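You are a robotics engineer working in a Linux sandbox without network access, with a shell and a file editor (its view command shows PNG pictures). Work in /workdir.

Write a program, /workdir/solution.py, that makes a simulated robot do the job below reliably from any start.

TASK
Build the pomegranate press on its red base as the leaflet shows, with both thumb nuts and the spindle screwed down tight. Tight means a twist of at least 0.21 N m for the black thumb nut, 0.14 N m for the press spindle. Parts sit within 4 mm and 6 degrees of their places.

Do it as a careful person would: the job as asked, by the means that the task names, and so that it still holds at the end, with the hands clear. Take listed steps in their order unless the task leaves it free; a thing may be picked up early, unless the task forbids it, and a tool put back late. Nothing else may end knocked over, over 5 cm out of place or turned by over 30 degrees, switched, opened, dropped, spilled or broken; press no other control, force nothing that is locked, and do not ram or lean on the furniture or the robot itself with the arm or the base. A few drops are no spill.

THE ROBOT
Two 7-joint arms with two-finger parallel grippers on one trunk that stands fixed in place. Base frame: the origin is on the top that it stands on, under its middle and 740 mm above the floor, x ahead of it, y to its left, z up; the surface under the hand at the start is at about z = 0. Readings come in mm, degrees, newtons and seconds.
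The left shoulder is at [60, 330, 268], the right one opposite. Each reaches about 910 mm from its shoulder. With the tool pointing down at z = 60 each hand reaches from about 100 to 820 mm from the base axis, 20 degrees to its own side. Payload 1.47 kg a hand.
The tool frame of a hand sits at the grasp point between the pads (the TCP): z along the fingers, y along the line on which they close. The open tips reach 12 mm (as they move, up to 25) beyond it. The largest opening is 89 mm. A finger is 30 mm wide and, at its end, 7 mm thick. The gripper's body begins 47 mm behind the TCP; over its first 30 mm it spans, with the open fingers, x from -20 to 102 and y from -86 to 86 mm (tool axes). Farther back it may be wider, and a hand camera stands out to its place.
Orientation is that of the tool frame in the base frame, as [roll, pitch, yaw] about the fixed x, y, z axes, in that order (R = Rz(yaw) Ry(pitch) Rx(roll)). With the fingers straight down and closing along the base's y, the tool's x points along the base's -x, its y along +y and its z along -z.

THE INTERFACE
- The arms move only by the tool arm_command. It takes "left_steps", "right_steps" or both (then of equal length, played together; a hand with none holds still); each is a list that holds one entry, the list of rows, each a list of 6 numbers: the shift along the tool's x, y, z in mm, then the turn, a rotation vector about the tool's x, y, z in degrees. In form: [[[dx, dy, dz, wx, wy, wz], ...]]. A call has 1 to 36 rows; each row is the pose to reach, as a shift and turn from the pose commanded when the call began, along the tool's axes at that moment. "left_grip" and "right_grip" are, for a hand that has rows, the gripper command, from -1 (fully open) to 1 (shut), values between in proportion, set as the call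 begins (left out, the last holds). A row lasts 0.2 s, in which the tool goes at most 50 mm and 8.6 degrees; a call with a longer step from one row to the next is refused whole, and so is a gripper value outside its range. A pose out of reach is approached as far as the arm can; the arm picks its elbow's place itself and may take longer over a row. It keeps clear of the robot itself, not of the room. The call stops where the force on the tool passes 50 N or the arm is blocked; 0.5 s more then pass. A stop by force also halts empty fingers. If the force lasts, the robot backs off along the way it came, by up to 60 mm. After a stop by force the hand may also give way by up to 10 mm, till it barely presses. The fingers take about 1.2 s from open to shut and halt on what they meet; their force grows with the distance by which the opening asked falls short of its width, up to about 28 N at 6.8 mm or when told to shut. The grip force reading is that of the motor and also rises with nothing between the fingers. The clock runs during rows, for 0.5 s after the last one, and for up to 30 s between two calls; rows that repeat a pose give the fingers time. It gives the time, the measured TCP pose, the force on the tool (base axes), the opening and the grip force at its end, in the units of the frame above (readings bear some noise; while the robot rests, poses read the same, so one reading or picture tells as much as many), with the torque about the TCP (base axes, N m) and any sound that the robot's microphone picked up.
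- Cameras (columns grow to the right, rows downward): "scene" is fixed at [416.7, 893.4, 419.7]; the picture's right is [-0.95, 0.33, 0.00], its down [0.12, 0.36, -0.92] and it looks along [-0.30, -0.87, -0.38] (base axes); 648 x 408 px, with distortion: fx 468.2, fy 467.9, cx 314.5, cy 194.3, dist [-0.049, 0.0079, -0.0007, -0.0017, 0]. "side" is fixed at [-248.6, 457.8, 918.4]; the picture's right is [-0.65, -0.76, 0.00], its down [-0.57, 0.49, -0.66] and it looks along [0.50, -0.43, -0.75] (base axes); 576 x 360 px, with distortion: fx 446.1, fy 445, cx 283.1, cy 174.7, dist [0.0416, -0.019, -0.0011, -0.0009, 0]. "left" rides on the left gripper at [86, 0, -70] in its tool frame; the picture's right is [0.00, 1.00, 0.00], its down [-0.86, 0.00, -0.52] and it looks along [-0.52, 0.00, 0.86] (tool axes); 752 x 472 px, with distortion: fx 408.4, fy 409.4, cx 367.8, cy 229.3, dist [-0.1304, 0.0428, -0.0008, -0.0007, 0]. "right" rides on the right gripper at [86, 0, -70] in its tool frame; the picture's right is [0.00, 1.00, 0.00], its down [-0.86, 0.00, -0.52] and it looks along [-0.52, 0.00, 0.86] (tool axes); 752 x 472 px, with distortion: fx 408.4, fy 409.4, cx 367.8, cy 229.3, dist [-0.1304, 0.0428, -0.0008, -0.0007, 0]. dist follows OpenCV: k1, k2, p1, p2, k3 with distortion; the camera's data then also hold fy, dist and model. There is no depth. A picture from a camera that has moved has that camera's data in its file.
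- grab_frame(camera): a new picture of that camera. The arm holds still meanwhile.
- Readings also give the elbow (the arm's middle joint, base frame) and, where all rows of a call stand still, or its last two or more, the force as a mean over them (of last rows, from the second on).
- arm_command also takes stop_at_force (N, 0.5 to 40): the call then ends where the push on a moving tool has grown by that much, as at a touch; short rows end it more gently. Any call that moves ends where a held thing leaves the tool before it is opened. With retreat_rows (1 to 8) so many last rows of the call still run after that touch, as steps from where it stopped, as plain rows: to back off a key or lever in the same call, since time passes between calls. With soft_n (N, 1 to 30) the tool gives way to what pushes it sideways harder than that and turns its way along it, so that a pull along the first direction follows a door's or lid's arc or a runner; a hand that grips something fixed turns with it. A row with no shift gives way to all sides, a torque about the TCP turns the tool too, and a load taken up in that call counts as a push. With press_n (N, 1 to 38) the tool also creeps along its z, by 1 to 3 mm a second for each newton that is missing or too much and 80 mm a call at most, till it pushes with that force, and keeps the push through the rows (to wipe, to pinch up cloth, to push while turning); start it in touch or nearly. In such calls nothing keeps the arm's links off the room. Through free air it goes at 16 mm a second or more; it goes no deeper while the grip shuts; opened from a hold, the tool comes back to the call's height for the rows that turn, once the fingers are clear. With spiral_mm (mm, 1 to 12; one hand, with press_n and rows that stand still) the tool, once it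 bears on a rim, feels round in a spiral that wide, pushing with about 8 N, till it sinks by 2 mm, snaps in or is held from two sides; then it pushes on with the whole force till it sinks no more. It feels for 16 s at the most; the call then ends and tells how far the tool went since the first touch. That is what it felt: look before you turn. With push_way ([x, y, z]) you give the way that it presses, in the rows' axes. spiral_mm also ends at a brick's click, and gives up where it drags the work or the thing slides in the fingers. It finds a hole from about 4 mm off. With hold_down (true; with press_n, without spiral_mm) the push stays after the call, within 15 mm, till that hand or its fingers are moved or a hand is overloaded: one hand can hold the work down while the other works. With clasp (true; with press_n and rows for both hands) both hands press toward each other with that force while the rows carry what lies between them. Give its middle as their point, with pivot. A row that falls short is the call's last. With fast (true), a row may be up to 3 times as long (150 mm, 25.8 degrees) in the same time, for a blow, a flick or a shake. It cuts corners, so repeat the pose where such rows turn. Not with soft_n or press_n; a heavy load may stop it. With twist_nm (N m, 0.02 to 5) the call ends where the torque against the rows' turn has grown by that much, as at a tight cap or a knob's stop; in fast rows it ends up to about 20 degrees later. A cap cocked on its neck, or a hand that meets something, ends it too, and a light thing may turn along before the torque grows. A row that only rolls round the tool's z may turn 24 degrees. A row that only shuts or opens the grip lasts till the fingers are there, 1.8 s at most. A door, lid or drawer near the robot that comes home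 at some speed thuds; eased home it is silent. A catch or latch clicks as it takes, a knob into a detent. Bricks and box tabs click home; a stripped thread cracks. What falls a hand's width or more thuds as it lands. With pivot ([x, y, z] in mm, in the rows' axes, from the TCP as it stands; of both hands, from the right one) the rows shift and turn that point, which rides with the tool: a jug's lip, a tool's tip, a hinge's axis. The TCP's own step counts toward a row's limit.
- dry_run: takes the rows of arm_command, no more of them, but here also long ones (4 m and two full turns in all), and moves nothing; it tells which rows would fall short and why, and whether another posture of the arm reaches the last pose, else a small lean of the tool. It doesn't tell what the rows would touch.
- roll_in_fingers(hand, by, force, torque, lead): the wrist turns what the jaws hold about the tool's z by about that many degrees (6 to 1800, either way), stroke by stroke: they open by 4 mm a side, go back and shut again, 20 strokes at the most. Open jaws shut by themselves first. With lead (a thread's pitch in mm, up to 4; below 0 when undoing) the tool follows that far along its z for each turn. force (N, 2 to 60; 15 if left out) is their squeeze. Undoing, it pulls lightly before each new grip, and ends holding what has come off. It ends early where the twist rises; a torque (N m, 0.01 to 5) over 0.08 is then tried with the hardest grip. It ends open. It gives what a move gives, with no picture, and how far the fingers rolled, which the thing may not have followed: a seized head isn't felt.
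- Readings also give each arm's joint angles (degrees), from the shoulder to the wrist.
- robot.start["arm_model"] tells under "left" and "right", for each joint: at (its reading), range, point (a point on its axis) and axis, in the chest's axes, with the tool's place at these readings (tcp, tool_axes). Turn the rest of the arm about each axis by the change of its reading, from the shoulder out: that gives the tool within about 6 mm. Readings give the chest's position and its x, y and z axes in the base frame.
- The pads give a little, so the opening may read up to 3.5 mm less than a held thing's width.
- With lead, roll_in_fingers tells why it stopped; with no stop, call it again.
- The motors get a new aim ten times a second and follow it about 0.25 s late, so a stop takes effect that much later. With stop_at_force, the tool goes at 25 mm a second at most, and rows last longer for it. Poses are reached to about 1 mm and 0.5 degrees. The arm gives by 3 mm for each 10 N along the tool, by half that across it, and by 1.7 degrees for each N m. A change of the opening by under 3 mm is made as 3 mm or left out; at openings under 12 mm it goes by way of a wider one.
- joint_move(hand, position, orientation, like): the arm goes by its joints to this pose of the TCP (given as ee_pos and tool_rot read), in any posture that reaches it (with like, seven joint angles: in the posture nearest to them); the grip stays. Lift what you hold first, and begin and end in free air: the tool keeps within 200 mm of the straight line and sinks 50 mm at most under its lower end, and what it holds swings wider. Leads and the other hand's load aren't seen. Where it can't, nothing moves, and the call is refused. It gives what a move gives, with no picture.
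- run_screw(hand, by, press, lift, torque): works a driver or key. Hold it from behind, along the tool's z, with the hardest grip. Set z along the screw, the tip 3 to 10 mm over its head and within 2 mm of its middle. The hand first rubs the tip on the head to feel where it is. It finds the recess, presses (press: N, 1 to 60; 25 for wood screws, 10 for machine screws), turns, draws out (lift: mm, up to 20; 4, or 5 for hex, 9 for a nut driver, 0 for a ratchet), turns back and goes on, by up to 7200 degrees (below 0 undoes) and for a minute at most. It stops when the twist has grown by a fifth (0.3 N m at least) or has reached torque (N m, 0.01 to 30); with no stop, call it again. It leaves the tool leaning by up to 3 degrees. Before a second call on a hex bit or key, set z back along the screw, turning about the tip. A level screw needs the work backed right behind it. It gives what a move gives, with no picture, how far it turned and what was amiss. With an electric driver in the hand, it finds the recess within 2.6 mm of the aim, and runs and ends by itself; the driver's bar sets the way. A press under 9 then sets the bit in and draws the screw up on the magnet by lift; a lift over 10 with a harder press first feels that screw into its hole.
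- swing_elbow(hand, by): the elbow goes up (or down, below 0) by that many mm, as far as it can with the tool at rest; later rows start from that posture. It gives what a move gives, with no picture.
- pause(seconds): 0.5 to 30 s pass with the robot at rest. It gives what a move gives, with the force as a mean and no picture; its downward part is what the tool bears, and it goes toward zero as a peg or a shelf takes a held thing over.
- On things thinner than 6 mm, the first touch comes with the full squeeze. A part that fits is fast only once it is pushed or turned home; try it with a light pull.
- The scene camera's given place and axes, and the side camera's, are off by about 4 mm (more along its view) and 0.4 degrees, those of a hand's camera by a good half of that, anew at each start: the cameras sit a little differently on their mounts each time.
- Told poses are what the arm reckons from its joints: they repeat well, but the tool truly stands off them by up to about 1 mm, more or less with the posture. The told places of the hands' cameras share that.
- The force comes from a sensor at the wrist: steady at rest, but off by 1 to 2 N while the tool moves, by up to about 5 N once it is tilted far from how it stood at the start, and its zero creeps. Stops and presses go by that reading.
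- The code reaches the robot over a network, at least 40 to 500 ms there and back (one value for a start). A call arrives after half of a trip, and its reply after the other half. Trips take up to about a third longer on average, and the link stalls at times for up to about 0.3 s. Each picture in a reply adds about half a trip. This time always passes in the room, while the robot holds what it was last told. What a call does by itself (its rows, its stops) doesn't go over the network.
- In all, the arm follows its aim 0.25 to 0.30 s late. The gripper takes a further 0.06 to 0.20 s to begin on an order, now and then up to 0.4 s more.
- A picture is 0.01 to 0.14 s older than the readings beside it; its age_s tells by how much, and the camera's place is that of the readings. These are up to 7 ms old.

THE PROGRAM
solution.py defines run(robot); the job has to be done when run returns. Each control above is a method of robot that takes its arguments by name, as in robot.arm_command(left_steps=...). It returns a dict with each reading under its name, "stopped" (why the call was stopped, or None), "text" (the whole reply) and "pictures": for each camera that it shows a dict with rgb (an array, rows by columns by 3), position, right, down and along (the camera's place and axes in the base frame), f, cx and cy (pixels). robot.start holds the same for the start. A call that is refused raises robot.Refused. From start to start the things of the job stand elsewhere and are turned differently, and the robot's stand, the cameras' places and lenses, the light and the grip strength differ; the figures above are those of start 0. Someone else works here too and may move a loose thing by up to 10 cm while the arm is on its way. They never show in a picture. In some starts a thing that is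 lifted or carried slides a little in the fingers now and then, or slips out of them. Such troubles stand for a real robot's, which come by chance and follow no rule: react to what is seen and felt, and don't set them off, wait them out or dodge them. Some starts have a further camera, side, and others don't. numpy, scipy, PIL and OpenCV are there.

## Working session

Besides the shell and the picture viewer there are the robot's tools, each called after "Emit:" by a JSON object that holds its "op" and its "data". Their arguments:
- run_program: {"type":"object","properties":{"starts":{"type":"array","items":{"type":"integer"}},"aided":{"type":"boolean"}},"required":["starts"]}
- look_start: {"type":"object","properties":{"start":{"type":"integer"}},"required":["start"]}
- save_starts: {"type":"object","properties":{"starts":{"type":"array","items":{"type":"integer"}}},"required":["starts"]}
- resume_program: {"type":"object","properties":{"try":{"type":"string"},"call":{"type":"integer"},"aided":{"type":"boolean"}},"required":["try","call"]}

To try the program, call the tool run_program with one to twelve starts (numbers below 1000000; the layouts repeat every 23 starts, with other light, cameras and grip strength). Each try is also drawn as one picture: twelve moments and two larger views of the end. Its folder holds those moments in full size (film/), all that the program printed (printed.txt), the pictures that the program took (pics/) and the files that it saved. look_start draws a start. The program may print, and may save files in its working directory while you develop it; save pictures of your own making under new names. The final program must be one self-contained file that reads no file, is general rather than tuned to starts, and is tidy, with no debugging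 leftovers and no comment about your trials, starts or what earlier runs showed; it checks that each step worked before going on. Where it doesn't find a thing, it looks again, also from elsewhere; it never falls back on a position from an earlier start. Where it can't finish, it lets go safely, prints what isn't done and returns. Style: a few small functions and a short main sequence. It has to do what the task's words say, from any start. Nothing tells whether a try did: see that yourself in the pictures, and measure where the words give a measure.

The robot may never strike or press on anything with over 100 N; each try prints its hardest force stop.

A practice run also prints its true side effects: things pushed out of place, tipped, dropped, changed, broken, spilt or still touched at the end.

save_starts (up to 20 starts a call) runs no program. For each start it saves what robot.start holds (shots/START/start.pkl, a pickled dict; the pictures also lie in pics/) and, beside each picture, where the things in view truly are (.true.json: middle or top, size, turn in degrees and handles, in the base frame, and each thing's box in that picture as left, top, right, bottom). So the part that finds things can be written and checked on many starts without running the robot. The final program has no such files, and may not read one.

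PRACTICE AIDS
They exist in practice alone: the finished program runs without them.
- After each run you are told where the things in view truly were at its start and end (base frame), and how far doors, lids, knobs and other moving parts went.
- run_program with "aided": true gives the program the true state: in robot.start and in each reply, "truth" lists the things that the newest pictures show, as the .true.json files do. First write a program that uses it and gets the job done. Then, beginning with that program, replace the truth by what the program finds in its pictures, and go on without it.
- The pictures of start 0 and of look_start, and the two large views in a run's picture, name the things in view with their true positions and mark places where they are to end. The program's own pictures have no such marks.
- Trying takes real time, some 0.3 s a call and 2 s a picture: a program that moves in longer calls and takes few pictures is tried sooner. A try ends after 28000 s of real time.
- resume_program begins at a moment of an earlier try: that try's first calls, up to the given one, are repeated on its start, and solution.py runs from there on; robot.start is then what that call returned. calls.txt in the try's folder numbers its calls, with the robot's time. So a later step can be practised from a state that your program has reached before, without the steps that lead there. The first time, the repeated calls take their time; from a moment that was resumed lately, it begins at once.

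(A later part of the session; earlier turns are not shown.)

View /workdir/tmp/a.png

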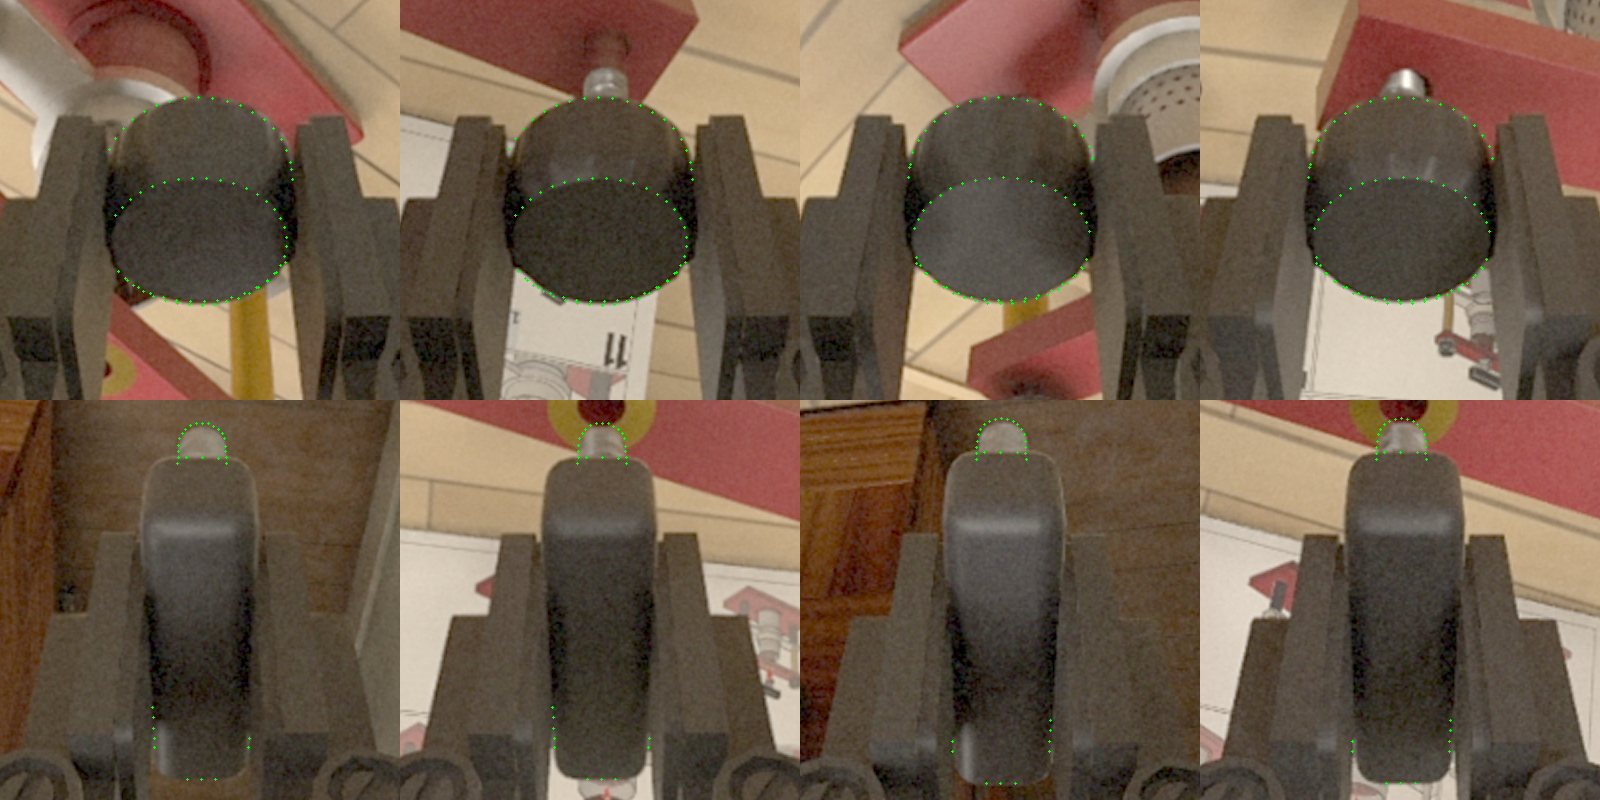

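```bash
cd /workdir; grep -n "fast?" -B3 -A8 runs/013_start2/printed.txt | cut -c1-190 | sed -n 1,40p; grep -h "bottom at" runs/013_start2/printed.txt runs/012_start0/printed.txt | tr '\n' ';'; grep -h "stopped\|ended" runs/013_start2/printed.txt | sed 's/.*\] \[//' | cut -c1-200 | sort | uniq -c | sort -rn | head -5
```

```text
253- bottom at 201.1 seat 186
254-  start t=475.4 l [236.1 181.2 224.4] 55.7 w 29.9 F [-0.3, 1.2, 3.5] M [-0.09, 0.05, -0.01] [80, -60, -30, 156, -26, 82, -56] 
255-  move t=476.5 l [236.8 181.5 225.4] 55.9 w 29.9 F [0.6, 0.7, -0.1] M [-0.14, 0.08, -0.02] [80, -60, -30, 156, -26, 82, -56] 
256: fast? False
257-  move t=477.7 l [237.2 181.  224.5] 56.0 w 29.9 F [0.3, 0.1, 2.0] M [-0.12, 0.09, -0.01] [80, -60, -30, 156, -26, 82, -56] 
258-  grip t=479.2 l [236.9 181.4 222.8] 56.0 w 43.9 F [0.4, 0.9, 0.1] M [-0.15, 0.06, -0.01] [80, -60, -30, 156, -26, 81, -56] 
259-  back t=481.7 l [236.7 181.3 223. ] -123.7 w 43.9 F [0.6, 0.9, -0.1] M [-0.16, 0.08, -0.01] [33, -51, 6, 158, 5, 74, 91] 
260-  move t=482.8 l [236.7 181.4 223. ] -124.0 w 43.9 F [0.5, 0.9, 0.0] M [-0.16, 0.08, -0.01] [33, -51, 6, 158, 5, 74, 91] 
261-  grip t=484.6 l [236.3 181.7 222.7] -124.0 w 29.9 F [-3.0, 2.2, 1.0] M [-0.06, 0.14, 0.01] [33, -51, 6, 158, 5, 74, 91] 
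262-  turn t=487.2 l [236.3 182.1 222.1] 56.0 w 29.9 F [-3.4, 5.2, 2.2] M [-0.12, -0.01, 0.02] [80, -61, -30, 156, -27, 82, -56] 
263-  grip t=489.1 l [236.3 182.1 222.1] 56.0 w 43.9 F [0.3, 0.8, 0.1] M [-0.15, 0.04, -0.01] [80, -61, -30, 156, -27, 81, -56] 
264-  back t=491.8 l [237.3 181.8 222.7] -124.0 w 43.9 F [0.4, 0.9, 0.0] M [-0.17, 0.04, -0.02] [32, -51, 6, 158, 5, 74, 91] 
--
359- bottom at 193.2 seat 186
360-  start t=681.5 l [253.6  26.9 222. ] 35.7 w 29.9 F [-0.1, 5.7, 5.5] M [-0.17, 0.01, 0.02] [67, -21, -9, 139, -4, 62, -84] 
361-  move t=683.0 l [253.6  27.  222. ] 35.6 w 29.9 F [0.5, 1.6, 0.3] M [-0.21, 0.0, -0.02] [67, -21, -9, 139, -4, 62, -84] ["stopped in row 1 (left hand): the force on the t
362: fast? True
363-  move t=684.1 l [253.5  27.  222. ] 36.1 w 29.9 F [1.1, 3.8, 0.6] M [-0.2, 0.02, -0.03] [67, -21, -9, 139, -4, 62, -83] 
364-  grip t=685.6 l [253.1  26.  222.1] 36.1 w 43.9 F [0.5, 1.2, 0.0] M [-0.21, 0.08, -0.01] [67, -21, -8, 139, -4, 62, -83] 
365-  back t=688.2 l [252.8  25.7 222.6] -144.0 w 43.9 F [0.3, 1.3, -0.4] M [-0.23, 0.05, -0.01] [38, -22, 18, 139, 7, 62, 87] 
366-  move t=689.3 l [252.7  26.7 221.8] -144.0 w 43.9 F [0.4, 1.5, -0.3] M [-0.26, 0.07, 0.0] [38, -22, 18, 139, 8, 62, 87] 
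367-  grip t=691.1 l [252.8  26.5 221.9] -144.0 w 29.9 F [0.6, 1.0, 0.0] M [-0.27, 0.03, 0.0] [38, -22, 18, 139, 8, 62, 87] 
368-  turn t=693.6 l [253.9  27.2 221.3] 35.9 w 29.9 F [1.6, 4.4, 0.4] M [-0.26, 0.0, 0.01] [65, -21, -7, 139, -3, 62, -84] 
369-  grip t=695.1 l [253.5  26.3 221.3] 35.8 w 43.9 F [0.5, 1.3, 0.0] M [-0.24, 0.07, 0.0] [65, -21, -7, 139, -3, 62, -84] 
370-  back t=697.6 l [253.5  26.2 221.9] -143.6 w 43.9 F [-0.1, 1.1, 0.0] M [-0.2, -0.01, -0.01] [39, -22, 17, 138, 7, 63, 88] 
--
464- bottom at 168.1 seat 167
465-  start t=877.0 r [245.9 103.2 247.8] 155.9 w 15.8 F [1.5, 0.9, 2.5] M [-0.08, 0.07, 0.03] [39, 0, 28, 114, 0, 66, 91] 
466-  move t=878.4 r [245.9 103.3 247.8] 155.8 w 15.8 F [-0.1, 0.6, 0.0] M [-0.03, 0.0, -0.02] [39, 0, 28, 114, 0, 66, 91] ["stopped in row 1 (right hand): the force on the 
467: fast? True
468-  move t=879.6 r [245.9 103.3 247.8] 155.9 w 15.8 F [0.0, 0.6, -0.3] M [-0.05, 0.0, -0.03] [39, 0, 28, 114, 0, 66, 91] 
469-  grip t=881.5 r [244.8 102.8 247.6] 155.8 w 69.8 F [-0.5, 0.1, -0.4] M [-0.02, -0.08, 0.0] [39, -1, 28, 114, 0, 66, 91] 
470-  back t=884.0 r [244.8 103.2 247.4] -23.8 w 69.8 F [0.1, 0.2, -0.1] M [-0.03, 0.01, 0.0] [39, 0, 28, 114, 0, 66, -90] 
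471-  move t=885.1 r [244.8 103.2 247.4] -24.1 w 69.8 F [-0.2, 0.0, 0.1] M [0.0, -0.04, 0.0] [39, 0, 28, 114, 0, 66, -89] 
472-  grip t=887.2 r [245.3 103.6 247.3] -24.0 w 15.8 F [0.8, 2.2, 0.0] M [0.01, -0.03, 0.0] [39, 0, 28, 114, 0, 66, -89] 
473-  turn t=889.8 r [245.4 103.3 246.5] 156.0 w 15.8 F [1.5, 4.4, -0.4] M [-0.07, -0.01, 0.03] [37, 0, 29, 114, 0, 66, 91] 
474-  grip t=892.1 r [245.4 103.1 246.2] 156.0 w 69.5 F [-0.2, 0.2, -0.2] M [-0.04, -0.04, -0.01] [37, 0, 29, 114, 0, 66, 91] 
475-  back t=894.6 r [245.3 102.5 247.1] -23.7 w 69.8 F [0.1, -0.1, -0.6] M [0.0, 0.02, 0.01] [37, -1, 29, 114, 0, 66, -90] 
 bottom at 19.8 seat 20; bottom at 20.1 seat 20; bottom at 20.0 seat 20; bottom at 83.5 seat 85; bottom at 69.4 seat 69; bottom at 99.4 seat 99; bottom at 131.2 seat 131; bottom at 93.9 seat 94; bottom at 93.8 seat 94; bottom at 180.9 seat 172; bottom at 201.1 seat 186; bottom at 193.2 seat 186; bottom at 168.1 seat 167; bottom at 19.8 seat 20; bottom at 20.2 seat 20; bottom at 20.2 seat 20; bottom at 84.4 seat 85; bottom at 68.8 seat 69; bottom at 99.3 seat 99; bottom at 130.2 seat 125; bottom at 93.8 seat 94; bottom at 93.7 seat 94; bottom at 171.9 seat 172; bottom at 193.9 seat 186; bottom at 193.3 seat 186; bottom at 167.5 seat 167;     10 "stopped in row 1 (right hand): the force on the 
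      6 "stopped in row 1 (left hand): the force on the t
      1 'the right tool went since the first touch: [1.0, -0.7, -7.9]', 'stopped in row 2 (right hand): it sank and bears again, or is held from two sides; the commanded pose is now the measured one']
      1 'stopped in row 35 (left hand): the torque grew b
      1 'stopped in row 27 (left hand): the torque grew b
```

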